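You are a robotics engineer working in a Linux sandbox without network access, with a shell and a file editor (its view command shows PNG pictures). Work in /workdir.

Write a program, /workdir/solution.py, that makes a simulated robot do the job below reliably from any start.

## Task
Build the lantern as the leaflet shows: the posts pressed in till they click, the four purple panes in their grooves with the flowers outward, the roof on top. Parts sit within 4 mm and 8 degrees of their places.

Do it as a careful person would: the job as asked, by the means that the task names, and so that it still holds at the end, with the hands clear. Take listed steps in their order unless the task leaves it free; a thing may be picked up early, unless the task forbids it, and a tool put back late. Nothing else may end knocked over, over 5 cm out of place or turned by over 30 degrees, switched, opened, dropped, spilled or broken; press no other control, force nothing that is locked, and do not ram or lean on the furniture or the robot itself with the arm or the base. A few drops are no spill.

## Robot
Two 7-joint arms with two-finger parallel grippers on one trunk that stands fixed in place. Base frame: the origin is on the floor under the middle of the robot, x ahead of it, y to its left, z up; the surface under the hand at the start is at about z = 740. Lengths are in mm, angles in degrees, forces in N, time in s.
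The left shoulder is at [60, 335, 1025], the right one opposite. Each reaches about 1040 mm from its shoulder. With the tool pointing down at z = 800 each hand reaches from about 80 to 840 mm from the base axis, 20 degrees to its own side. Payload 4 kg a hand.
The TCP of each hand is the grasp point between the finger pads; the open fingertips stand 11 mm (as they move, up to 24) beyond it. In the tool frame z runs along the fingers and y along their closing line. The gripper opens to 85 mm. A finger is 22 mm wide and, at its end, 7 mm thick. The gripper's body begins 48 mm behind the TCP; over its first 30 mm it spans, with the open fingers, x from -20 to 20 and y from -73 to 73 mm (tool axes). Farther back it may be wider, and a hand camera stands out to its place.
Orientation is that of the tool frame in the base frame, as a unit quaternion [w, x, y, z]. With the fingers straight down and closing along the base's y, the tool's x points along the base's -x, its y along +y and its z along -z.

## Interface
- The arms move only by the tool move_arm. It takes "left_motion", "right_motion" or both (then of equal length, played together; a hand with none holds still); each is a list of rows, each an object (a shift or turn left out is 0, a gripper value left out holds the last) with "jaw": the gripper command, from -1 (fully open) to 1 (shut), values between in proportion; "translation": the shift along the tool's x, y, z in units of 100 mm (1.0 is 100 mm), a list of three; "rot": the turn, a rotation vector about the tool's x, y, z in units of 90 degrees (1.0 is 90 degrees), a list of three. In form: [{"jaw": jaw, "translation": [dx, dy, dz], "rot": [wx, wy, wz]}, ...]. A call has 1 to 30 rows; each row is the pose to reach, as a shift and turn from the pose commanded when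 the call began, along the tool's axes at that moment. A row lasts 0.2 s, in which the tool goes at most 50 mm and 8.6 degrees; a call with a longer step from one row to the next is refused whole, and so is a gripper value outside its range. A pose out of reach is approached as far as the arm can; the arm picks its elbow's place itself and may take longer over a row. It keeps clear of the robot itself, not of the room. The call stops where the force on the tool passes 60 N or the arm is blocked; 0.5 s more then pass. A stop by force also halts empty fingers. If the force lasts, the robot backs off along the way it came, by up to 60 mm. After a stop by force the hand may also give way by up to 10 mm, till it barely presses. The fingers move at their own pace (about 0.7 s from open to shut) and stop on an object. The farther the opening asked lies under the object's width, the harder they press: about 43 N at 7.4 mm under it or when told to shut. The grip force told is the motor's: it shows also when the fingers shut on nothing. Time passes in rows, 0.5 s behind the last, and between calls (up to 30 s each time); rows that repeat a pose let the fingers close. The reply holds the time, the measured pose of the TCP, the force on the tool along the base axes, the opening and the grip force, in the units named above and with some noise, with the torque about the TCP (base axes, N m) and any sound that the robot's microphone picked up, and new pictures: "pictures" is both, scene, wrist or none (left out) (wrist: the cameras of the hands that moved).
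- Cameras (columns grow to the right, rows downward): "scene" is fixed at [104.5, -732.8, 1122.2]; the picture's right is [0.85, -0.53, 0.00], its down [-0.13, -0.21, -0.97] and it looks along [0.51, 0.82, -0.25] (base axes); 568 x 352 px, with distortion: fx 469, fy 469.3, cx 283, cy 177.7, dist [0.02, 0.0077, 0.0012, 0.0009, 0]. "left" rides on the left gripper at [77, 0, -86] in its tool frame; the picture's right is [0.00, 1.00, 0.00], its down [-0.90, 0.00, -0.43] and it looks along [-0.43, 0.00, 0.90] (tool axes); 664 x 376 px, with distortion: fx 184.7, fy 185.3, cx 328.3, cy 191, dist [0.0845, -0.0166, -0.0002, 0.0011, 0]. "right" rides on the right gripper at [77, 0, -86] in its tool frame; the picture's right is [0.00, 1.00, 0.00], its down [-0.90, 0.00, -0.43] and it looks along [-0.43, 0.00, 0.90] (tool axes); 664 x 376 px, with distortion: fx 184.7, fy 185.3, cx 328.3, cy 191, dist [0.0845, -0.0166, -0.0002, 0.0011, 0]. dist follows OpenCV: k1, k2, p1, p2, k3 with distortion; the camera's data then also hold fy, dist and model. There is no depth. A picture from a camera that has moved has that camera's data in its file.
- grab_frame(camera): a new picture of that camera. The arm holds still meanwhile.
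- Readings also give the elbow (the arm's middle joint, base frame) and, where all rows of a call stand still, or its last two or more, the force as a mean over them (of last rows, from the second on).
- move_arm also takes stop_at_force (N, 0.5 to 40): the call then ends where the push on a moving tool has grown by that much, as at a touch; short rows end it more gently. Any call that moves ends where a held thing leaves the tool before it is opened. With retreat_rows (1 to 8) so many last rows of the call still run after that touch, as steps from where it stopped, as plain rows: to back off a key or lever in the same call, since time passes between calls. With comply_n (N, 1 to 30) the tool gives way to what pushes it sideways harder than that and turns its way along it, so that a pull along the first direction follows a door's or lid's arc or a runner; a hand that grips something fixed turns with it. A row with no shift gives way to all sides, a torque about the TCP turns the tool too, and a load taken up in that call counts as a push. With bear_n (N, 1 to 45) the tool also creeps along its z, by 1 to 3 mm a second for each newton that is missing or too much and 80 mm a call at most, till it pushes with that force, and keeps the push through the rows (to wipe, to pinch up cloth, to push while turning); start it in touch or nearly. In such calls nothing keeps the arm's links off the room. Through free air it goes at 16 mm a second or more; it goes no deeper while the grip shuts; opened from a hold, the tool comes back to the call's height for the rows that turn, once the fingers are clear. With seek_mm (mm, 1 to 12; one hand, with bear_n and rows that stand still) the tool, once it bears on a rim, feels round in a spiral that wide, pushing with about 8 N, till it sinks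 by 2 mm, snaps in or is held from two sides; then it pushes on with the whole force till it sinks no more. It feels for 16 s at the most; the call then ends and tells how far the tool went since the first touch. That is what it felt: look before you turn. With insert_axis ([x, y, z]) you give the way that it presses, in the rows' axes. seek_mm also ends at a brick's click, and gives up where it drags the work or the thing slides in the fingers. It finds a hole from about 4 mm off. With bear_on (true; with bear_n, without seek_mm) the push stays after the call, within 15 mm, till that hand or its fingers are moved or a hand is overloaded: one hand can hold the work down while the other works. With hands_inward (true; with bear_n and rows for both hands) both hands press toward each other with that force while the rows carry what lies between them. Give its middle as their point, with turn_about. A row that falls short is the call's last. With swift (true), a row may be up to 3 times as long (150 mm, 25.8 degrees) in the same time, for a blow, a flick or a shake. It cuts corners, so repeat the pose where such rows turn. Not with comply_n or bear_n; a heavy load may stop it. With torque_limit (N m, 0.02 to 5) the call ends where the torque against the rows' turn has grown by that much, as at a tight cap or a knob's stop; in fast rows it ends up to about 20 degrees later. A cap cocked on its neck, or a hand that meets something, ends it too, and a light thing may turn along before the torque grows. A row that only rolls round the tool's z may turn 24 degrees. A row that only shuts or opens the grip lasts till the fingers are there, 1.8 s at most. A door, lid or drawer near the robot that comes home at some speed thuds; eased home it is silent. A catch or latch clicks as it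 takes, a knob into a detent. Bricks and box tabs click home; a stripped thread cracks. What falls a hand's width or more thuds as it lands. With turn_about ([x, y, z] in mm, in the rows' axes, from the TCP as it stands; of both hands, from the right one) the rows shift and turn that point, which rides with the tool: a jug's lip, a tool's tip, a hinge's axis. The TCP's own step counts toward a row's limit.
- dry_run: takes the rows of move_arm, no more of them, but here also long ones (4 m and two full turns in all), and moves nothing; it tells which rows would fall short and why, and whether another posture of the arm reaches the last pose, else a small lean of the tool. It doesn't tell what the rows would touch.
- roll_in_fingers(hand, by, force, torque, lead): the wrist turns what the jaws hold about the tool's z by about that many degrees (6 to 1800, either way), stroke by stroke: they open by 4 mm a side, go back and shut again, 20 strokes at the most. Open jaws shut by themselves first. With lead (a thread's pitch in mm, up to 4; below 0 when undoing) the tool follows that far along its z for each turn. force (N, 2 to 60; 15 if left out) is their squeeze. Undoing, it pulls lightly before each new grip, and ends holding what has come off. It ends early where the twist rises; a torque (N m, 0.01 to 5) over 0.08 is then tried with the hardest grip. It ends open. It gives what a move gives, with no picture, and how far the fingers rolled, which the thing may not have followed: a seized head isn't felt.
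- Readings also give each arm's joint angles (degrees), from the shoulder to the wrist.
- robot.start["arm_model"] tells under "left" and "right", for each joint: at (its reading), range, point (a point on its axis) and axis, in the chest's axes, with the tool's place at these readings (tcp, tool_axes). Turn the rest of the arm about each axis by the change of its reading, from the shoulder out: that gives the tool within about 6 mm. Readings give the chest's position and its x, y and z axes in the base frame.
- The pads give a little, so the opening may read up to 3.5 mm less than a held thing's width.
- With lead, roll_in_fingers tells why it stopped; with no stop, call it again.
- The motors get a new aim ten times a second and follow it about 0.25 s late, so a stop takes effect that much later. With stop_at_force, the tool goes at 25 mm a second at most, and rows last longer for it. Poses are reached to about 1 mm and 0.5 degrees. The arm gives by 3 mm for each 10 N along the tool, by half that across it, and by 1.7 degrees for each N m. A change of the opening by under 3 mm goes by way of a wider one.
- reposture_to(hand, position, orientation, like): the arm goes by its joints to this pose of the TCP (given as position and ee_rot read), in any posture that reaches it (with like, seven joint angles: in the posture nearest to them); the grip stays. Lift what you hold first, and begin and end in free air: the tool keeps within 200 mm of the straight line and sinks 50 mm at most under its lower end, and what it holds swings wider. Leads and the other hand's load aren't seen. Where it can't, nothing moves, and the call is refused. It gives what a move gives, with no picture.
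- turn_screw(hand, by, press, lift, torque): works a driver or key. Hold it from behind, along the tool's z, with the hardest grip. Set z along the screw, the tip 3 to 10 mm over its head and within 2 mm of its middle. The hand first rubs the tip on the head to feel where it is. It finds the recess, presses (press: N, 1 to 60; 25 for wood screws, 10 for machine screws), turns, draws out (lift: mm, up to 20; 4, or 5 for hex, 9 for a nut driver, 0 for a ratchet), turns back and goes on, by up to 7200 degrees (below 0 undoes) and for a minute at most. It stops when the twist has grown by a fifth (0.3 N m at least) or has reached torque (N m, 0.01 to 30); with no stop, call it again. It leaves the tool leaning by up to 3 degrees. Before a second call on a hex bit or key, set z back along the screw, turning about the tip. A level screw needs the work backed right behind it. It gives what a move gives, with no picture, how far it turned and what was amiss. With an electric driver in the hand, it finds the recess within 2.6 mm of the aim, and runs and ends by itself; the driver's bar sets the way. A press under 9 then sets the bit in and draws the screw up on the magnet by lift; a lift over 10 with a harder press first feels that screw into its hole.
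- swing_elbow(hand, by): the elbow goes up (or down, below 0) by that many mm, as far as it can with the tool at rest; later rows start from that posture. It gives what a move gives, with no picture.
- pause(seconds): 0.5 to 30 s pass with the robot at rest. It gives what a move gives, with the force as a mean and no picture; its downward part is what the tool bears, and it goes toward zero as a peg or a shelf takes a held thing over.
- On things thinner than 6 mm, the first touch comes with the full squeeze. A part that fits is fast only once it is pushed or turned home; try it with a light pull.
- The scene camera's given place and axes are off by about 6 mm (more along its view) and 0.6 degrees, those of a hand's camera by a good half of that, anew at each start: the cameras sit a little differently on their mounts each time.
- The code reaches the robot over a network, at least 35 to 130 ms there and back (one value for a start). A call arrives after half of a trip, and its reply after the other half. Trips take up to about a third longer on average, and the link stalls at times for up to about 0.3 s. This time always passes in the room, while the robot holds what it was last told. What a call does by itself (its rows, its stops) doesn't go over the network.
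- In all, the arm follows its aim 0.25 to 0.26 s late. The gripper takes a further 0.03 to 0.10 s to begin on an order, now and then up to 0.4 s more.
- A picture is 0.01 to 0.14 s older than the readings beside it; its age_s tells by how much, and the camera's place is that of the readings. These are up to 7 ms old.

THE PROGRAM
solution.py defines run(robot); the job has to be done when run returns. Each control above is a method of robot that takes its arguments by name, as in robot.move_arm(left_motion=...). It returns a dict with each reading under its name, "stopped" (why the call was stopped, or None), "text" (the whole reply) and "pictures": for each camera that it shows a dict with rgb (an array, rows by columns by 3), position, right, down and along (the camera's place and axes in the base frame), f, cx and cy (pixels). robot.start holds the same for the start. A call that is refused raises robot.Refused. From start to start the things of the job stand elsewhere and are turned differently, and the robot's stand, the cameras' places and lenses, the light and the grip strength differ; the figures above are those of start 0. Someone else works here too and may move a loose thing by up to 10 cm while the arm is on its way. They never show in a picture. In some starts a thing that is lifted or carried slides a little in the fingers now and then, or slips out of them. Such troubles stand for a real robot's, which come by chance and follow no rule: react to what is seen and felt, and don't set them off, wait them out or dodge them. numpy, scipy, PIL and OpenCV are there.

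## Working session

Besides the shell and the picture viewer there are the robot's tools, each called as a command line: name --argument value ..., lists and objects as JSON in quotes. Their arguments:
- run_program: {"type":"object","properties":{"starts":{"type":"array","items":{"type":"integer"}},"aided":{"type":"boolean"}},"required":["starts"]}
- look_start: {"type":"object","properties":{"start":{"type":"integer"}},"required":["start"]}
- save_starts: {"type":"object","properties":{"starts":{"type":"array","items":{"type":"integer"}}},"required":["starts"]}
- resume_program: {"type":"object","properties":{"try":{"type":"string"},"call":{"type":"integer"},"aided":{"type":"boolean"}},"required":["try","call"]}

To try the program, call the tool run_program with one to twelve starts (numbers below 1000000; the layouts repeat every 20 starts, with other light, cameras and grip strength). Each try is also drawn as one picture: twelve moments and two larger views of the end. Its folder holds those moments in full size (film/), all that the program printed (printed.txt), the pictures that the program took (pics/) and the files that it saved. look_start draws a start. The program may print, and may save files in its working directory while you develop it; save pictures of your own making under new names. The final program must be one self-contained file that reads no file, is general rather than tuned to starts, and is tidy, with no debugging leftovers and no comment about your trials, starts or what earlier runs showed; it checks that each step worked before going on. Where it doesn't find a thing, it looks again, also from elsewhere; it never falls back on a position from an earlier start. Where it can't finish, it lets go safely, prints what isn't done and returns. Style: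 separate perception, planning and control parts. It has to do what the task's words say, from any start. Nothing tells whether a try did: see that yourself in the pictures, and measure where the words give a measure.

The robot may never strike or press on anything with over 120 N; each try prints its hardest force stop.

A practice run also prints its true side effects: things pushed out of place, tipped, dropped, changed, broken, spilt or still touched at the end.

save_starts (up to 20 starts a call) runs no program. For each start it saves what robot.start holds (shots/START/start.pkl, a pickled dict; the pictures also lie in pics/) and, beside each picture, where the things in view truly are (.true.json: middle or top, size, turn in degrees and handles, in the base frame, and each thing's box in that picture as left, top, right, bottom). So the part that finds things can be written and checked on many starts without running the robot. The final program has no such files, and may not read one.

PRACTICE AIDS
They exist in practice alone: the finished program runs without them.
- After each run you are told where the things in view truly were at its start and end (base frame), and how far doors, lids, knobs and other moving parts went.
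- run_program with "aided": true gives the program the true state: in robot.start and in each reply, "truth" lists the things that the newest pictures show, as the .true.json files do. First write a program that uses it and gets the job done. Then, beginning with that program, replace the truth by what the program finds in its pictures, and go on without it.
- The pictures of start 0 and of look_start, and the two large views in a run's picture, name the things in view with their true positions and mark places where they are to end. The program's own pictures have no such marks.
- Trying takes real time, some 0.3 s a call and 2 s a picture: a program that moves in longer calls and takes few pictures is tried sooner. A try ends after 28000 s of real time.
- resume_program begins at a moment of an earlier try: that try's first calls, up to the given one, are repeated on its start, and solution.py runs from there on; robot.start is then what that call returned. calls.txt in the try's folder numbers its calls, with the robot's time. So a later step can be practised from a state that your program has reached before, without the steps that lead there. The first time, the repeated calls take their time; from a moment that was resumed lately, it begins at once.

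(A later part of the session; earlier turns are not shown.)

```bash
cd /workdir; cat src/c_find.py src/c2_scene.py
```

```text
# =============================================================================
# Perception: finding parts anywhere on the table
# =============================================================================

CELL = 3.0
WHOLE_TABLE = ((120, -620), (900, 820))


class Chart:
    """The colours that the views show in level slices over a piece of the table."""

    def __init__(self, views, area=WHOLE_TABLE, covers=()):
        self.views = views
        self.masks = [v.open_area(covers) for v in views]
        xs, ys = (np.arange(low, high, CELL) for low, high in zip(*area))
        self.places = np.stack(np.meshgrid(xs, ys, indexing="ij"), -1)
        self._images, self._slices = {}, {}

    def layers(self, colours, height):
        """For each view, the likeness to the colours at this height, and where it sees at all."""
        if colours not in self._images:
            self._images[colours] = [v.likeness(v.rgb, colours) * m for v, m in zip(self.views, self.masks)]
        points = np.dstack([self.places, np.full(self.places.shape[:2], TABLE_Z + height)])
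        maps = [np.float32(v.project(points)) for v in self.views]
        return [np.array([cv2.remap(image, pixels, None, cv2.INTER_LINEAR) for image, pixels in zip(images, maps)])
                for images in (self._images[colours], self.masks)]

    def slice(self, colours, height):
        if (colours, height) not in self._slices:
            likeness, seen = self.layers(colours, height)
            self._slices[colours, height] = (likeness.sum(0) + .03) / (seen.sum(0) + .1)
        return self._slices[colours, height]

    def match(self, template, yaw):
        """The score of the template at each place; it lists weight, colours, height and footprint."""
        span = np.arange(-36, 37) * CELL
        x, y = np.moveaxis(np.stack(np.meshgrid(span, span, indexing="ij"), -1) @ rotation(yaw * Z)[:2, :2], -1, 0)
        score = 0
        for weight, colours, height, footprint in template:
            kernel = np.float32(footprint(x, y))
            score = score + weight * cv2.filter2D(self.slice(colours, height), -1, kernel / kernel.sum(),
                                                  borderType=cv2.BORDER_CONSTANT)
        return score

    def best_places(self, template, yaws, least, count=8, spacing=18):
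        """The score, place and yaw of the template's best matches."""
        scores = np.array([self.match(template, yaw) for yaw in yaws])
        best, found = scores.max(0), []
        while len(found) < count and best.max() > least:
            i, j = np.unravel_index(best.argmax(), best.shape)
            found.append((best[i, j], self.places[i, j], yaws[scores[:, i, j].argmax()]))
            best[np.linalg.norm(self.places - self.places[i, j], axis=2) < spacing] = -1
        return found


def round_patch(inner, outer):
    return lambda x, y: (np.hypot(x, y) >= inner) & (np.hypot(x, y) <= outer)


def square_patch(inner, outer):
    return lambda x, y: (np.maximum(abs(x), abs(y)) >= inner) & (np.maximum(abs(x), abs(y)) <= outer)


def strip_patch(half_length, half_width):
    return lambda x, y: (abs(x) <= half_length) & (abs(y) <= half_width)


def plate_template(height):
    return [(.8, "brown", height, square_patch(66, 78)), (.2, "brown", height, square_patch(30, 66)),
            (-.8, "brown", height, square_patch(83, 95))]


def chord(height):
    return strip_patch(np.sqrt((PANE_RADIUS - 2) ** 2 - height ** 2), CELL / 2 + .1)


# How to look for a shape: its colour template, the yaws to try, the height of its origin over
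# the table, the least score and support, and how far off a match may be.
Search = namedtuple("Search", "template yaws height score support spread")
KNOB_PATCH = KNOB_TOP + 2, round_patch(0, 9)
SEARCHES = {
    BASE.name: Search(plate_template(16) + [(.3, "brass wood white", 22, round_patch(18, 24)),
                                            (-.8, "wood amber", *KNOB_PATCH)],
                      range(0, 90, 5), BASE_HEIGHT, .58, .35, (6, 6, .1, .01, .01, 4)),
    "lantern": Search(plate_template(16), range(0, 90, 5), BASE_HEIGHT, .3, .55, (6, 6, .1, .01, .01, 4)),
    ROOF.name: Search(plate_template(13) + [(.3, "wood amber", *KNOB_PATCH), (-.3, "brown", *KNOB_PATCH)],
                      range(0, 90, 5), 6, .65, .6, (6, 6, 3, 2, 2, 4)),
    POST.name: Search([(.15, "wood", h, round_patch(0, 6)) for h in (18, 60, 100, 135)]
                      + [(.6, "brass", POST_TOP_IN_HOLDER + 4, round_patch(0, CELL + .1)),
                         (.5, "slate", BOARD_HEIGHT, round_patch(24, 36))],
                      [0], POST_TOP_IN_HOLDER, .7, .6, (3, 3, .3, .1, .1, 15)),
    CANDLE.name: Search([(.7, "white", 24, round_patch(8, 15)),
                         (.3, "wood brass amber", 36, round_patch(0, CELL + .1)),
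                         (-1.5, "white purple", 10, round_patch(32, 46))],
                        [0], 4, .42, .6, (4, 4, 4, 10, 10, .01)),
    SHADE.name: Search([(1 / 3, "amber", h, round_patch(0, 22)) for h in (14, 34, 56)]
                       + [(-.3, "amber", 34, round_patch(45, 55))],
                       [0], 4, .35, .55, (5, 5, 4, 6, 6, .01)),
    PANE.name: Search([(weight, colours, PANE_MIDDLE_IN_HOLDER + h, chord(h)) for h in (-36, -18, 10, 36, 52)
                       for weight, colours in ((.2, "purple red"), (-.1, "wood slate"))]
                      + [(-.4, "purple red", PANE_MIDDLE_IN_HOLDER + 66, chord(30))],
                      range(0, 180, 6), PANE_MIDDLE_IN_HOLDER, .1, .58, (5, 4, .5, .7, .01, 4))}


def around(point, reach):
    return point[:2] - reach, point[:2] + reach


def find_one(views, shape, area, covers):
    """The best match of the shape's template that its edges bear out, or None."""
    search = SEARCHES[shape.name]
    for _, place, yaw in Chart(views, area, covers).best_places(search.template, search.yaws, search.score):
        guess = upright([*place, TABLE_Z + search.height], yaw)
        guess = fit(views, shape.edges, guess, search.spread, covers).pose
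        result = fit(views, shape.edges, guess, np.array(search.spread) / 2, covers, reach=6)
        if result.support > search.support:
            return Part(shape, result.pose)
    return None


def find_all(views, shape, count, covers):
    """Up to so many parts of the shape; those of a kind stand on one board."""
    parts, area = [], WHOLE_TABLE
    while len(parts) < count:
        part = find_one(views, shape, area, [*covers, *parts])
        if part is None:
            break
        parts.append(part)
        area = around(parts[0].pose.t, 300)
    return parts


def colour_share(views, points, colours, covers=()):
    """The mean likeness to the colours at those of the points that the views show."""
    values = [v.likeness(v.sample(v.project(points)[None])[0], colours)[v.shows(points, covers)] for v in views]
    values = np.concatenate(values)
    return float(values.mean()) if len(values) > 5 else 0.0


def flower_vote(views, pane, covers=()):
    """Above zero if the pane's y stands out of its purple face, below zero if out of the red one."""
    ring = np.vstack([circle(radius, 0, DARK).points for radius in (14, 55)])
    points, vote = pane(ring @ rotation(90 * X).T), 0.0
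    for view in views:
        facing = unit(view.eye().t - pane.t) @ pane.R[:, 1]
        vote += facing * (colour_share([view], points, "purple", covers) - colour_share([view], points, "red", covers))
    return vote


def pin_vote(views, post):
    """Above zero if the brass pin is at the pose's top, below zero if it is at the other end."""
    pin = grid_in_box((-1, -1, 3), (1, 1, 7), 2)
    return colour_share(views, post(pin), "brass") - colour_share(views, (post @ END_FOR_END)(pin), "brass")


def groove_marks(view, covers):
    """Where the picture shows a thin dark line on pale wood."""
    filled = cv2.morphologyEx(view.rgb, cv2.MORPH_CLOSE, np.ones((5, 5)))
    depth = 1 - (view.rgb[..., 1] + 8) / (filled[..., 1] + 8)
    return np.uint8(depth * view.likeness(filled, "pine wood") * view.open_area(covers) > .1)


def groove_guesses(view, known):
    """Poses of lying or standing posts that would explain the grooves that the known posts do not."""
    lines = cv2.HoughLinesP(groove_marks(view, known), 1, np.pi / 180, 25, minLineLength=25, maxLineGap=4)
    guesses = []
    for ends in np.reshape([] if lines is None else lines, (-1, 2, 2)):
        low, high = view.cast(ends, TABLE_Z + 26), view.cast(ends, TABLE_Z + 132)
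        for foot, head in ((low[0], low[1]), (low[0], high[1]), (low[1], high[0])):
            middle, standing = (foot + head) / 2, head[2] > foot[2] + 1
            axis = Z if standing else unit(head - foot)
            face = unit((view.eye().t - middle) * (1, 1, 0)) if standing else Z
            guess = Pose(middle + POST_BODY / 2 * axis - POST_HALF * face, np.column_stack([face, np.cross(axis, face), axis]))
            flanks = [guess(grid_in_box((POST_HALF, y, -95), (POST_HALF, y, -30), 7)) for y in (-4, 4)]
            if (80 < np.linalg.norm(head - foot) < 150 and angle_between(head - foot, axis) < 35
                    and np.all((middle[:2] > WHOLE_TABLE[0]) & (middle[:2] < WHOLE_TABLE[1]))
                    and min(colour_share([view], points, "pine wood") for points in flanks) > .5):
                guesses.append(guess)
    return guesses


def fit_stray_post(views, guess, covers):
    """The best fit near a rough guess; a lying post is tried either way round, and its pin settles close calls."""
    if guess.tilt > 45:
        model, spread, starts = lying_post_edges, (9, 6, 8, 3, 7, 5), [guess]
        variants = [Pose(shift * Z) @ flip for flip in (Pose(), END_FOR_END) for shift in (-9, 0, 9)]
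    else:
        model, spread, starts = post_edges, (10, 6, 8, 4, 6, 10), [guess @ turn(a * Z) for a in (-30, 0, 30)]
        variants = [Pose(shift * Z) for shift in (-9, 0, 9)]
    rough = max((fit(views, model, start, spread, covers) for start in starts), key=lambda f: f.support)
    if rough.support < .45:
        return rough
    return max((fit(views, model, rough.pose @ variant, (3, 3, 3, 2, 3, 6), covers, reach=6) for variant in variants),
               key=lambda f: f.support + .3 * pin_vote(views, f.pose))


def find_stray(views, shape, covers):
    """A part of the shape that has left its place; a post may lie, lean or stand on anything."""
    if shape is not POST:
        return find_one(views, shape, WHOLE_TABLE, covers)
    known, middle = [c for c in covers if c.shape is POST], -POST_BODY / 2 * Z
    fits = [fit_stray_post(views, guess, covers) for view in views for guess in groove_guesses(view, known)]
    fits = [f for f in fits if f.support > .68 and sum(len(p.points) > 30 for p in f.probes) > 1
            and all(np.linalg.norm(f.pose(middle) - post.pose(middle)) > 16 for post in known)]
    return Part(POST, max(fits, key=lambda f: f.support + .3 * pin_vote(views, f.pose)).pose) if fits else None


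def cluttered_places(views, base):
    """The places round the base where the views show something else than bare table."""
    chart = Chart(views, around(base.t, 330), [Part(BASE, base)])
    places = np.dstack([chart.places, np.full(chart.places.shape[:2], TABLE_Z)])
    under_base = np.abs(base.inverse()(places)[..., :2]).max(-1) < PLATE_HALF + 8
    return places[ndimage.binary_opening((chart.slice("wood", 0) < .4) & ~under_base, iterations=2)]


# =============================================================================
# Perception: keeping track
# =============================================================================

def resting(part):
    """The part, set level on the table or a board if it stands so nearly."""
    shape, pose = part
    if pose.tilt > (6.5 if shape is CANDLE else 3.5):
        return part
    position = pose.t.copy()
    if shape in (CANDLE, SHADE, ROOF):
        floor = TABLE_Z + BOARD_HEIGHT * (position[2] > TABLE_Z + BOARD_HEIGHT / 2)
        position[2] = floor if abs(position[2] - floor) < 2 else position[2]
    return Part(shape, upright(position, pose.yaw))


def measure_held(view, held):
    """Where a part lies in the fingers now, given where it lay; most often it slides straight down."""
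    if held.shape is PANE:
        return held
    model, twist = lambda eye: placed_edges(held, eye), float(held.shape is ROOF)
    fits = [fit([view], model, view.tool @ Pose(slide * Z), (.1, .1, 5, .1, .1, .1 + twist)) for slide in (0, 9, 18)]
    sunk = fits[int(np.argmax([f.support - .1 * (k > 0) for k, f in enumerate(fits)]))]
    skewed = fit([view], model, sunk.pose, (4, .2, 5, .3, 6, .3 + 3 * twist))
    dbg('   held', np.array([f.support for f in fits]), skewed.support, *[np.r_[(view.tool.inverse() @ f.pose).t, rotation_vector((view.tool.inverse() @ f.pose).R)] for f in (sunk, skewed)])
    if skewed.support > max(sunk.support + .25, .6):
        return Part(held.shape, view.tool.inverse() @ skewed.pose @ held.pose)
    change = view.tool.inverse() @ sunk.pose
    if sunk.support > .5 and abs(change.t[2]) > 3:
        return Part(held.shape, change @ held.pose)
    return held


class Scene:
    """What is known of the table: the lantern so far, in its base's frame, and the loose parts.

    The loose parts are listed in the order in which they are best used.
    """

    def __init__(self):
        self.base = None
        self.built = []
        self.loose = []
        self.holders = []
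        self.search_views = []

    def lantern(self):
        return [Part(BASE, self.base)] + [Part(shape, self.base @ pose) for shape, pose in self.built]

    def besides(self, part=None):
        return self.lantern() + [p for p in self.loose if p is not part] + self.holders

    def loose_of(self, shape):
        return [p for p in self.loose if p.shape is shape]

    def forget(self, part):
        self.loose = [p for p in self.loose if p is not part]

    def take_stock(self, views, shape, count):
        """Notes the parts of a shape as they are laid out, the nearest to the robot first."""
        found = sorted(find_all(views, shape, count, self.lantern()), key=lambda p: p.pose.t[0])
        self.loose += found
        self.holders += [Part(HOLDER, p.pose) for p in found if shape is POST]
        dbg('stock', shape.name, *[p.pose for p in found])

    def add_stray(self, views, shape):
        """Notes one more part of the shape; tells whether the views show one."""
        part = find_stray(views, shape, self.besides())
        dbg('stray', shape.name, part and part.pose)
        if part is not None:
            self.loose.insert(0, resting(part))
            self.search_views = views
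        return part is not None

    def confirm(self, part, views):
        """The loose part as close views show it; None, and forgotten, if they do not."""
        shape, pose = part
        covers = [c for c in self.besides(part) if c.pose.distance(pose) > 20]
        self.forget(part)
        if shape is POST and pose.tilt > 45:
            pose = fit_stray_post(self.search_views + views, pose, covers).pose
        else:
            pose = fit(views, shape.edges, pose, np.array(SEARCHES[shape.name].spread) * .7, covers).pose
        support = fit(views[-1:], shape.edges, pose, np.full(6, .01), covers, reach=0).support
        dbg('  confirm', shape.name, pose, support, pin_vote(views, pose) if shape is POST else '')
        if support < .55:
            return None
        if shape is PANE and flower_vote(views, pose, covers) < 0:
            pose = pose @ turn(180 * Z)
        self.loose.insert(0, resting(Part(shape, pose)))
        return self.loose[0]

    def track(self, views, covers=()):
        """Updates the lantern's place; tells whether the views show it near the old one."""
        result = fit(views, frame_edges(self.built), self.base, (4, 4, .01, .01, .01, 3), covers)
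        dbg('  track', result.pose, result.support, sum(len(p.points) for p in result.probes))
        if result.support > .55:
            self.base = upright(result.pose.t, result.pose.yaw)
        return result.support > .55

    def find_base(self, views):
        """Looks for the lantern anywhere in the views; tells whether they show it."""
        shape = Shape("lantern" if self.built else BASE.name, frame_edges(self.built), BASE.boxes)
        area = WHOLE_TABLE if self.base is None else around(self.base.t, 260)
        part = find_one(views, shape, area, [])
        if part is not None:
            yaw = part.pose.yaw if self.base is None else self.base.yaw + wrap(part.pose.yaw - self.base.yaw, 90)
            self.base = upright([*part.pose.t[:2], TABLE_Z + BASE_HEIGHT], yaw)
            dbg('base', self.base)
        return part is not None

    def inspect(self, views, step):
        """The part that was set in for the step, as the views show it; None if they do not."""
        spread = {PANE.name: (2, .3, 4, .01, .01, .01), CANDLE.name: (2, 2, 2, 1, 1, .01),
                  SHADE.name: (2, 2, 2, 2, 2, .01)}.get(step.shape.name, (2, 2, 2, 2, 2, 2))
        result = fit(views, step.shape.edges, self.base @ step.pose, spread, self.lantern())
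        dbg('  inspect', step.shape.name, (self.base @ step.pose).inverse() @ result.pose, result.support, sum(len(p.points) for p in result.probes))
        return Part(step.shape, result.pose) if result.support > .5 else None
```

```bash
cd /workdir; cat src/d_plan.py
```

```text
# =============================================================================
# Planning: the arms
# =============================================================================

def tool_pose(position, yaw, lean=(0, 0, 0)):
    return Pose(position, rotation(lean) @ rotation(yaw * Z) @ DOWN)


def yaw_and_lean(tool):
    """Splits a tool's orientation into a yaw and a lean from straight down."""
    lean = unit(np.cross(-Z, tool.R[:, 2])) * angle_between(-Z, tool.R[:, 2])
    return heading((rotation(-lean) @ tool.R @ DOWN)[:, 0]), lean


class Workspace:
    """What one arm reaches, and how its last joint has to stand for a pose."""

    def __init__(self, start, side):
        model = start["arm_model"][side]
        chest = Pose(start["chest position"], np.array(start["chest axes"], float).T)
        shoulder, elbow, wrist = (np.array(model["point"][k], float) for k in (1, 3, 5))
        upper, fore = np.linalg.norm(elbow - shoulder), np.linalg.norm(wrist - elbow)
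        fold = np.radians(model["range"][3][1])
        self.sign = 1 if side == "left" else -1
        self.shoulder = chest(shoulder)
        self.hand_length = float(np.linalg.norm(np.array(model["tcp"]) - wrist))
        self.farthest = upper + fore - 10
        self.nearest = np.sqrt(upper ** 2 + fore ** 2 + 2 * upper * fore * np.cos(fold)) + 8

    def to_wrist(self, tool):
        return tool.t - self.hand_length * tool.R[:, 2] - self.shoulder

    def margin(self, tool):
        """How far inside the arm's reach the pose lies."""
        stretch = np.linalg.norm(self.to_wrist(tool))
        return min(self.farthest - stretch, stretch - self.nearest)

    def within_reach(self, tool):
        """The pose, drawn in toward the shoulder at its own height if the arm is too short for it."""
        v = self.to_wrist(tool)
        excess = np.hypot(v[0], v[1]) - np.sqrt(self.farthest ** 2 - v[2] ** 2)
        return tool.shifted(-max(excess, 0) * direction(heading(v)))

    def roll(self, tool):
        """The last joint's angle for the pose, roughly."""
        return wrap(180 - self.sign * (yaw_and_lean(tool)[0] - heading(self.to_wrist(tool))))

    def unwound_yaw(self, tool, roll=None):
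        """The tool's yaw, counted so that the last joint never passes its stop."""
        roll = self.roll(tool) if roll is None else roll
        rough = heading(self.to_wrist(tool)) + self.sign * (180 - roll)
        return rough + wrap(yaw_and_lean(tool)[0] - rough)

    def strain(self, tool):
        """A cost that is high near the arm's limits and lowest with the camera to the side."""
        roll = self.roll(tool)
        return max(0, abs(roll) - 140) * 1.5 + max(0, 8 - self.margin(tool)) * 3 + abs(roll - 100) / 100

    def way_up(self, tool, height):
        rise = max(height - tool.t[2], 0)
        return [self.within_reach(tool.shifted(z * Z)).t for z in np.linspace(0, rise, int(rise / 38) + 2)[1:]]

    def route(self, start, goal, height):
        """Points up, across at the height and down, each with the share of the turn made by then."""
        up, down = self.way_up(start, height), self.way_up(goal, height)[::-1]
        return [(point, 0.0) for point in up] + [(point, 1.0) for point in down + [goal.t]]

    def park_pose(self):
        return tool_pose([340, 470 * self.sign, 1090], 75 * self.sign)

    def survey_poses(self, attempt):
        """Poses that show the arm's side of the table; each attempt has other ones."""
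        spots = [(330, 280, 1085, 90), (430, 470, 1085, 90), (600, 320, 1060, 90), (430, 190, 1085, 90), (480, 50, 1050, 30)]
        if attempt % 2:
            spots = [(480, 520, 1030, 130), (350, 380, 1040, 10), (620, 400, 1020, 0), (560, 170, 1030, 60), (380, 20, 1030, -20)]
        return [self.within_reach(tool_pose([x, self.sign * y, z], self.sign * yaw)) for x, y, z, yaw in spots]

    def poses_round(self, point, distance):
        """Poses that show the point from three sides, with the camera at about that distance."""
        bearing, poses = heading(point - self.shoulder), []
        for yaw, lean in ((70, 20), (170, 10), (270, 20)):
            tool = tool_pose([0, 0, 0], bearing + self.sign * yaw, -lean * direction(bearing + 90))
            poses.append(self.within_reach(tool.shifted(point - tool(distance * unit([-.25, 0, 1]) + CAMERA_PLACE))))
        return poses


# =============================================================================
# Planning: the parts
# =============================================================================

# Nothing on the table reaches up to this height while the lantern has no roof.
CLEAR_HEIGHT = 918.0

# How a shape is handled: the arm on whose side it is expected, the height of the grip on it, its
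# width there, the opening that goes over it, the turns that the grip may have and that leave the
# part as it is, how far over its seat it is lined up, and the force that tells it is down.
Handling = namedtuple("Handling", "side grip width opening grip_turns symmetry hover force")
QUARTERS, ANY_TURN = range(0, 360, 90), range(0, 360, 15)
HANDLING = {POST.name: Handling("left", -12, 2 * POST_HALF, 38, QUARTERS, QUARTERS, 22, 8),
            CANDLE.name: Handling("left", 32, 2 * CANDLE_RADIUS, 55, ANY_TURN, ANY_TURN, 16, 3),
            SHADE.name: Handling("left", 50, 2 * SHADE_RADIUS, 72, ANY_TURN, ANY_TURN, 16, 3),
            PANE.name: Handling("right", 45, PANE_THICKNESS, 24, (0, 180), (0,), 100, 4),
            ROOF.name: Handling("left", 49, 2 * KNOB_RADIUS, 50, QUARTERS, QUARTERS, 20, 4)}


def leaflet(base, spaces):
    """The parts at their places in the base's frame, in the order of building; far ones come first."""
    def far_first(parts, side):
        return sorted(parts, key=lambda p: -np.linalg.norm(base(p.pose.t) - spaces[side].shoulder))

    posts = [Part(POST, Pose(corner + POST_BODY * Z)) for corner in corners()]
    panes = [Part(PANE, upright(SOCKET_OFFSET * out + PANE_RADIUS * Z, heading(out) - 90)) for out, _ in sides()]
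    panes.sort(key=lambda p: -base(p.pose.t)[0])
    return (far_first(posts, HANDLING[POST.name].side) + [Part(CANDLE, Pose()), Part(SHADE, Pose())]
            + panes + [Part(ROOF, Pose(POST_BODY * Z))])


def box_corners(part):
    return part.pose([c for box in part.shape.boxes for c in itertools.product(*zip(*box))])


def obstacle_points(parts, near):
    points = np.vstack([pose(grid_in_box(*box, 6)) for shape, pose in parts for box in shape.boxes])
    return points[np.linalg.norm((points - near)[:, :2], axis=1) < 140]


def clearance(tool, opening, obstacles):
    """The least distance from the hand to the obstacle points, as it comes down along its fingers."""
    if not len(obstacles):
        return np.inf
    local = tool.inverse()(obstacles)
    return min(np.linalg.norm(np.maximum(np.maximum(np.array([*low[:2], -200]) - local, local - high), 0), axis=1).min()
               for low, high in hand_boxes(opening))


def cost(space, tool, opening, obstacles):
    return space.strain(tool) + 4 * max(0, 15 - clearance(tool, opening, obstacles))


def seats(held, place):
    """The tool's poses that put the held part at the place."""
    return [place @ turn(a * Z) @ held.pose.inverse() for a in HANDLING[held.shape.name].symmetry]


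def grips_on(part):
    """The tool's poses, in the part's frame, that grip it more or less from above."""
    handling = HANDLING[part.shape.name]
    grips = [upright(handling.grip * Z, a) @ Pose(R=DOWN) for a in handling.grip_turns]
    if part.shape is POST:
        crosswise = turn(90 * Y) @ Pose((5 - fingertip(handling.width)) * Z)
        grips += [upright(-depth * Z, a) @ crosswise @ turn(flip * Z)
                  for a in QUARTERS for flip in (0, 180) for depth in range(62, 111, 8)]
    return [grip for grip in grips if (part.pose @ grip).tilt > 125]


def is_crosswise(held):
    return abs(held.pose.R[2, 2]) < .5


def plan_pick(spaces, part, place, others):
    """The arm, and the tool's pose in the part's frame, that suit both picking the part up and setting it in."""
    handling, obstacles = HANDLING[part.shape.name], obstacle_points(others, part.pose.t)

    def total(choice):
        side, grip = choice
        tool, held = part.pose @ grip, Part(part.shape, grip.inverse())
        if is_crosswise(held):
            later = -grip.t[2] / 30 + 3 * (side == handling.side)
        else:
            later = min(map(spaces[side].strain, seats(held, place))) + 10 * (side != handling.side)
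        return cost(spaces[side], tool, handling.opening, obstacles) + (180 - tool.tilt) / 5 + later

    return min(itertools.product(spaces, grips_on(part)), key=total)


def has_room(spaces, part, place, others):
    """Whether a hand gets at the part without touching the others."""
    _, grip = plan_pick(spaces, part, place, others)
    return clearance(part.pose @ grip, HANDLING[part.shape.name].opening, obstacle_points(others, part.pose.t)) > 1


def before(grip, shape):
    """The grip, drawn back along the fingers till they are just clear of the part."""
    return grip @ Pose((box_corners(Part(shape, grip.inverse()))[:, 2].min() - 34) * Z)


def plan_offer(taker, held):
    """The tool's pose that holds a post, gripped crosswise, with its top toward the taker's shoulder."""
    lean = rotation(-45 * taker.sign * X)
    along, fingers = lean @ Z * np.sign(held.pose.R[0, 2]), lean @ Y * taker.sign
    axes = np.column_stack([along, np.cross(fingers, along), fingers])
    return Pose([430, 30 * taker.sign, 1030] - axes @ held.pose.t, axes)


def plan_take(post):
    """The grip on an offered post's top; it closes across the giver's, with the camera ahead."""
    grips = [upright(HANDLING[POST.name].grip * Z, a) @ Pose(R=DOWN) for a in QUARTERS]
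    return max(grips, key=lambda grip: (post @ grip).R[0, 0])


def plan_put_back(held, origin):
    """The tool's pose that returns a held part; a post that lay, and is now held by its top, is stood there."""
    tool = origin @ held.pose.inverse()
    if tool.tilt > 120:
        return tool
    middle = origin(-POST_BODY / 2 * Z)
    return tool_pose([*middle[:2], TABLE_Z + TENON_LENGTH + POST_BODY + held.pose.t[2]], heading(middle) + 180)


def plan_seat_turn(space, held, place, others):
    """Which of the part's equal turns to set it in with."""
    handling, obstacles = HANDLING[held.shape.name], obstacle_points(others, place.t)
    costs = [cost(space, seat, handling.opening, obstacles) for seat in seats(held, place)]
    return turn(handling.symmetry[int(np.argmin(costs))] * Z)


def as_gripped(tool, part, grip):
    """The part in the tool's frame once the fingers have centred it between them."""
    held, meant = tool.inverse() @ part.pose, grip.inverse()
    free = (0, 1, 1) if part.shape is ROOF else (0, 1, 0)
    return Part(part.shape, Pose(held.t * (1, 0, 1), rotation(rotation_vector(held.R @ meant.R.T) * free) @ meant.R))


def carry_height(held):
    """The TCP's height at which the held part passes over everything."""
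    return CLEAR_HEIGHT + (max(box_corners(held)[:, 2].max(), 24) if held else 24)


def raised(tool, height):
    return tool.shifted(max(height - tool.t[2], 0) * Z)


def look_offset(space, shape, pose):
    """How far aside the hand has to be to see a part at the pose, if not right over it."""
    if shape is PANE:
        return 60 * pose.R[:, 1] * np.sign(pose.R[:, 1] @ (space.shoulder - pose.t))
    return np.zeros(3)


def roof_look_offset(space, tool):
    """The shift that takes a held roof out of the camera's sight of the lantern."""
    return min((220 * tool.R[:, 1] * sign for sign in (-1, 1)), key=lambda way: way @ (tool.t - space.shoulder))


def reach_margin(spaces, base):
    """How far inside the arms' reach the hardest step of the building lies."""
    margins = []
    for shape, pose in leaflet(base, spaces):
        handling = HANDLING[shape.name]
        for height in (0, handling.hover + 3):
            margins.append(spaces[handling.side].margin(base @ pose @ Pose((handling.grip + height) * Z, DOWN)))
    return min(margins)


def plan_slide(spaces, base, clutter, loose):
    """A short shift over bare table that brings the lantern within reach, or nearest to it."""
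    def gap(points, shift):
        return np.abs(base.shifted(shift).inverse()(points)[:, :2]).max(1, initial=0).min(initial=200) - PLATE_HALF

    parts = np.vstack([np.empty((0, 3)), *map(box_corners, loose)])
    best, best_score = np.zeros(3), min(reach_margin(spaces, base), 10)
    for bearing in range(90, 271, 10):
        for length in range(10, 161, 10):
            shift = length * direction(bearing)
            room, elbow_room = gap(clutter, shift), gap(parts, shift)
            if min(room, elbow_room) < min(6, gap(clutter, 0 * shift) - 1):
                break
            score = (min(reach_margin(spaces, base.shifted(shift)), 10) - length / 30
                     - max(0, 20 - room) / 4 - max(0, 50 - elbow_room) / 4)
            if score > best_score:
                best, best_score = shift, score
    return best
```

```bash
cd /workdir; cat src/e_ctl.py
```

```text
# =============================================================================
# Control
# =============================================================================

class Trouble(Exception):
    """A step did not go as planned."""


class Lost(Trouble):
    """A part is not where it should be; it was last known near the place."""

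    def __init__(self, message, place):
        super().__init__(message)
        self.place = place


class Hand:
    """One arm with its gripper and camera. All moves start from the measured pose."""

    def __init__(self, robot, side):
        self.robot, self.side = robot, side
        self.space = Workspace(robot.start, side)
        self.camera = Camera()
        self.held = None
        self.clicked = False
        self._note(robot.start)

    def _note(self, reply):
        w, x, y, z = reply[f"{self.side}_ee_rot"]
        self.reply = reply
        self.pose = Pose(reply[f"{self.side}_position"], Rotation.from_quat([x, y, z, w]).as_matrix())
        self.opening = reply[f"{self.side}_width"]
        self.force = np.array(reply.get(f"{self.side}_mean force", reply[f"{self.side}_force"]))
        self.joints = reply[f"{self.side}_joint angles"]
        self.clicked |= "snap" in str(reply.get("heard"))

    def _call(self, control, **arguments):
        try:
            self._note(control(**arguments))
        except self.robot.Refused as refusal:
            raise Trouble(f"the {self.side} arm refused a move: {refusal}") from refusal

    def _send(self, poses, opening=None, **options):
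        """Plays the poses as one call; tells whether it ran to its end."""
        inverse = self.pose.inverse()
        rows = []
        for pose in poses:
            step = inverse @ pose
            rows.append({"translation": (step.t / 100).tolist(), "rot": (rotation_vector(step.R) / 90).tolist()})
            if opening is not None:
                rows[-1]["jaw"] = float(np.clip(1 - 2 * opening / FULL_OPENING, -1, 1))
        self._call(self.robot.move_arm, **{f"{self.side}_motion": rows}, **options)
        stopped = self.reply["stopped"]
        if self.held and ("left the tool" in str(stopped) or not self.grips(self.held.shape)):
            shape, self.held = self.held.shape, None
            raise Lost(f"the {shape.name} left the fingers", self.pose.t)
        return not stopped

    def _rows(self, waypoints, goal, pace):
        """Poses a row apart through the waypoints, each a point and a share of the turn to the goal."""
        first = np.r_[self.space.unwound_yaw(self.pose, self.joints[6]), yaw_and_lean(self.pose)[1]]
        last = np.r_[self.space.unwound_yaw(goal), yaw_and_lean(goal)[1]]
        if self.pose.angle(goal) < 20 and self.pose.distance(goal) < 150:
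            last[0] = first[0] + wrap(last[0] - first[0])
        states = np.array([np.r_[self.pose.t, first]]
                          + [np.r_[point, first + share * (last - first)] for point, share in waypoints])
        steps = np.diff(states, axis=0)
        lengths = np.maximum(np.linalg.norm(steps[:, :3], axis=1) / pace,
                             np.linalg.norm(steps[:, 3:], axis=1) / 7.5)
        poses = []
        for state, step, length in zip(states, steps, lengths):
            count = int(np.ceil(length - .02))
            for k in range(1, count + 1):
                s = state + step * k / count
                poses.append(tool_pose(s[:3], s[3], s[4:]))
        return poses or [goal]

    def _follow(self, poses, opening=None, picture=False, **options):
        for k in range(0, len(poses), 27):
            rows, is_last = poses[k:k + 27], k + 27 >= len(poses)
            if is_last and picture:
                options["pictures"] = "wrist"
            if not self._send(rows + rows[-1:] * (2 if is_last and picture else 1), opening, **options):
                return False
        return True

    def _move(self, plan, goal, opening=None, picture=False, **options):
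        """Follows the planned rows, once more if the arm falls short; gives the view if asked for one."""
        for _ in range(2):
            if not self._follow(plan(), opening, picture, **options):
                raise Trouble(f"the {self.side} arm was stopped: {self.reply['stopped']}")
            if self.pose.distance(goal) < 8 and self.pose.angle(goal) < 4:
                return self._view() if picture else None
            plan = lambda: self._rows([(goal.t, 1.0)], goal, 20)
        raise Trouble(f"the {self.side} arm fell short of its goal")

    def _view(self):
        return View(self.reply["pictures"][self.side], self.pose.t, self.opening, self.camera)

    def go(self, goal, pace=40, **options):
        """Straight to the goal."""
        return self._move(lambda: self._rows([(goal.t, 1.0)], goal, pace), goal, **options)

    def creep(self, goal, **options):
        """Straight to the goal through tight places; a touch on the way is trouble."""
        return self.go(goal, 5, stop_at_force=6, **options)

    def travel(self, goal, height=0.0, **options):
        """To the goal by way of a height that clears everything."""
        height = max(height, carry_height(self.held))
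        return self._move(lambda: self._rows(self.space.route(self.pose, goal, height), goal, 40), goal, **options)

    def rise(self, offset, pace=20, **options):
        return self.go(self.space.within_reach(self.pose.shifted(offset * Z)), pace, **options)

    def draw_back(self, distance):
        """Back along the fingers."""
        self.go(self.space.within_reach(self.pose @ Pose(-distance * Z)), 12)

    def settle(self, goal, tolerance, tries):
        """Corrects the pose till it is within the tolerance across."""
        for _ in range(tries):
            if np.linalg.norm((self.pose.t - goal.t)[:2]) < tolerance and self.pose.distance(goal) < 2.5:
                break
            self.go(goal, pace=8)

    def feel(self, offset, force, pace):
        """Moves by the offset till the push has grown by the force; tells whether it touched."""
        count = int(np.ceil(np.linalg.norm(offset) / pace))
        poses = [self.pose.shifted(np.array(offset) * k / count) for k in range(1, count + 1)]
        return not self._follow(poses, stop_at_force=force)

    def grips(self, shape):
        width = HANDLING[shape.name].width
        return max(width - 4, width / 2) < self.opening < width + 3

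    def set_opening(self, opening):
        self.held = None
        self._send([self.pose] * 3, opening)

    def take(self, part, grip):
        """Moves in to the grip, or nearly, and shuts the fingers; the part is held if they stop at its width."""
        goal = part.pose @ grip
        try:
            self.creep(goal)
            self.settle(goal, 1.0, 2)
        except Trouble:
            if self.pose.distance(goal) > 7:
                raise
            self.draw_back(1.5)
        self.set_opening(0)
        dbg('grip', self.pose, self.opening, self.force)
        if self.grips(part.shape):
            self.held = as_gripped(self.pose, part, grip)

    def fingers(self):
        return Part(Shape("hand", None, hand_boxes(self.opening)), self.pose)

    def is_wound_up(self):
        """Whether the shoulder's joints have drifted far from the posture with the elbow up."""
        return abs(self.joints[2]) > 65 or self.joints[1] < -10

    def take_posture(self, goal):
        """Goes to the goal with the elbow up."""
        x, y, z, w = Rotation.from_matrix(goal.R).as_quat()
        bearing = -self.space.sign * heading(self.space.to_wrist(goal))
        self._call(self.robot.reposture_to, hand=self.side, position=goal.t.tolist(), orientation=[w, x, y, z],
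                   like=[bearing, 5, 0, 100, 0, 75, self.space.roll(goal)])
```

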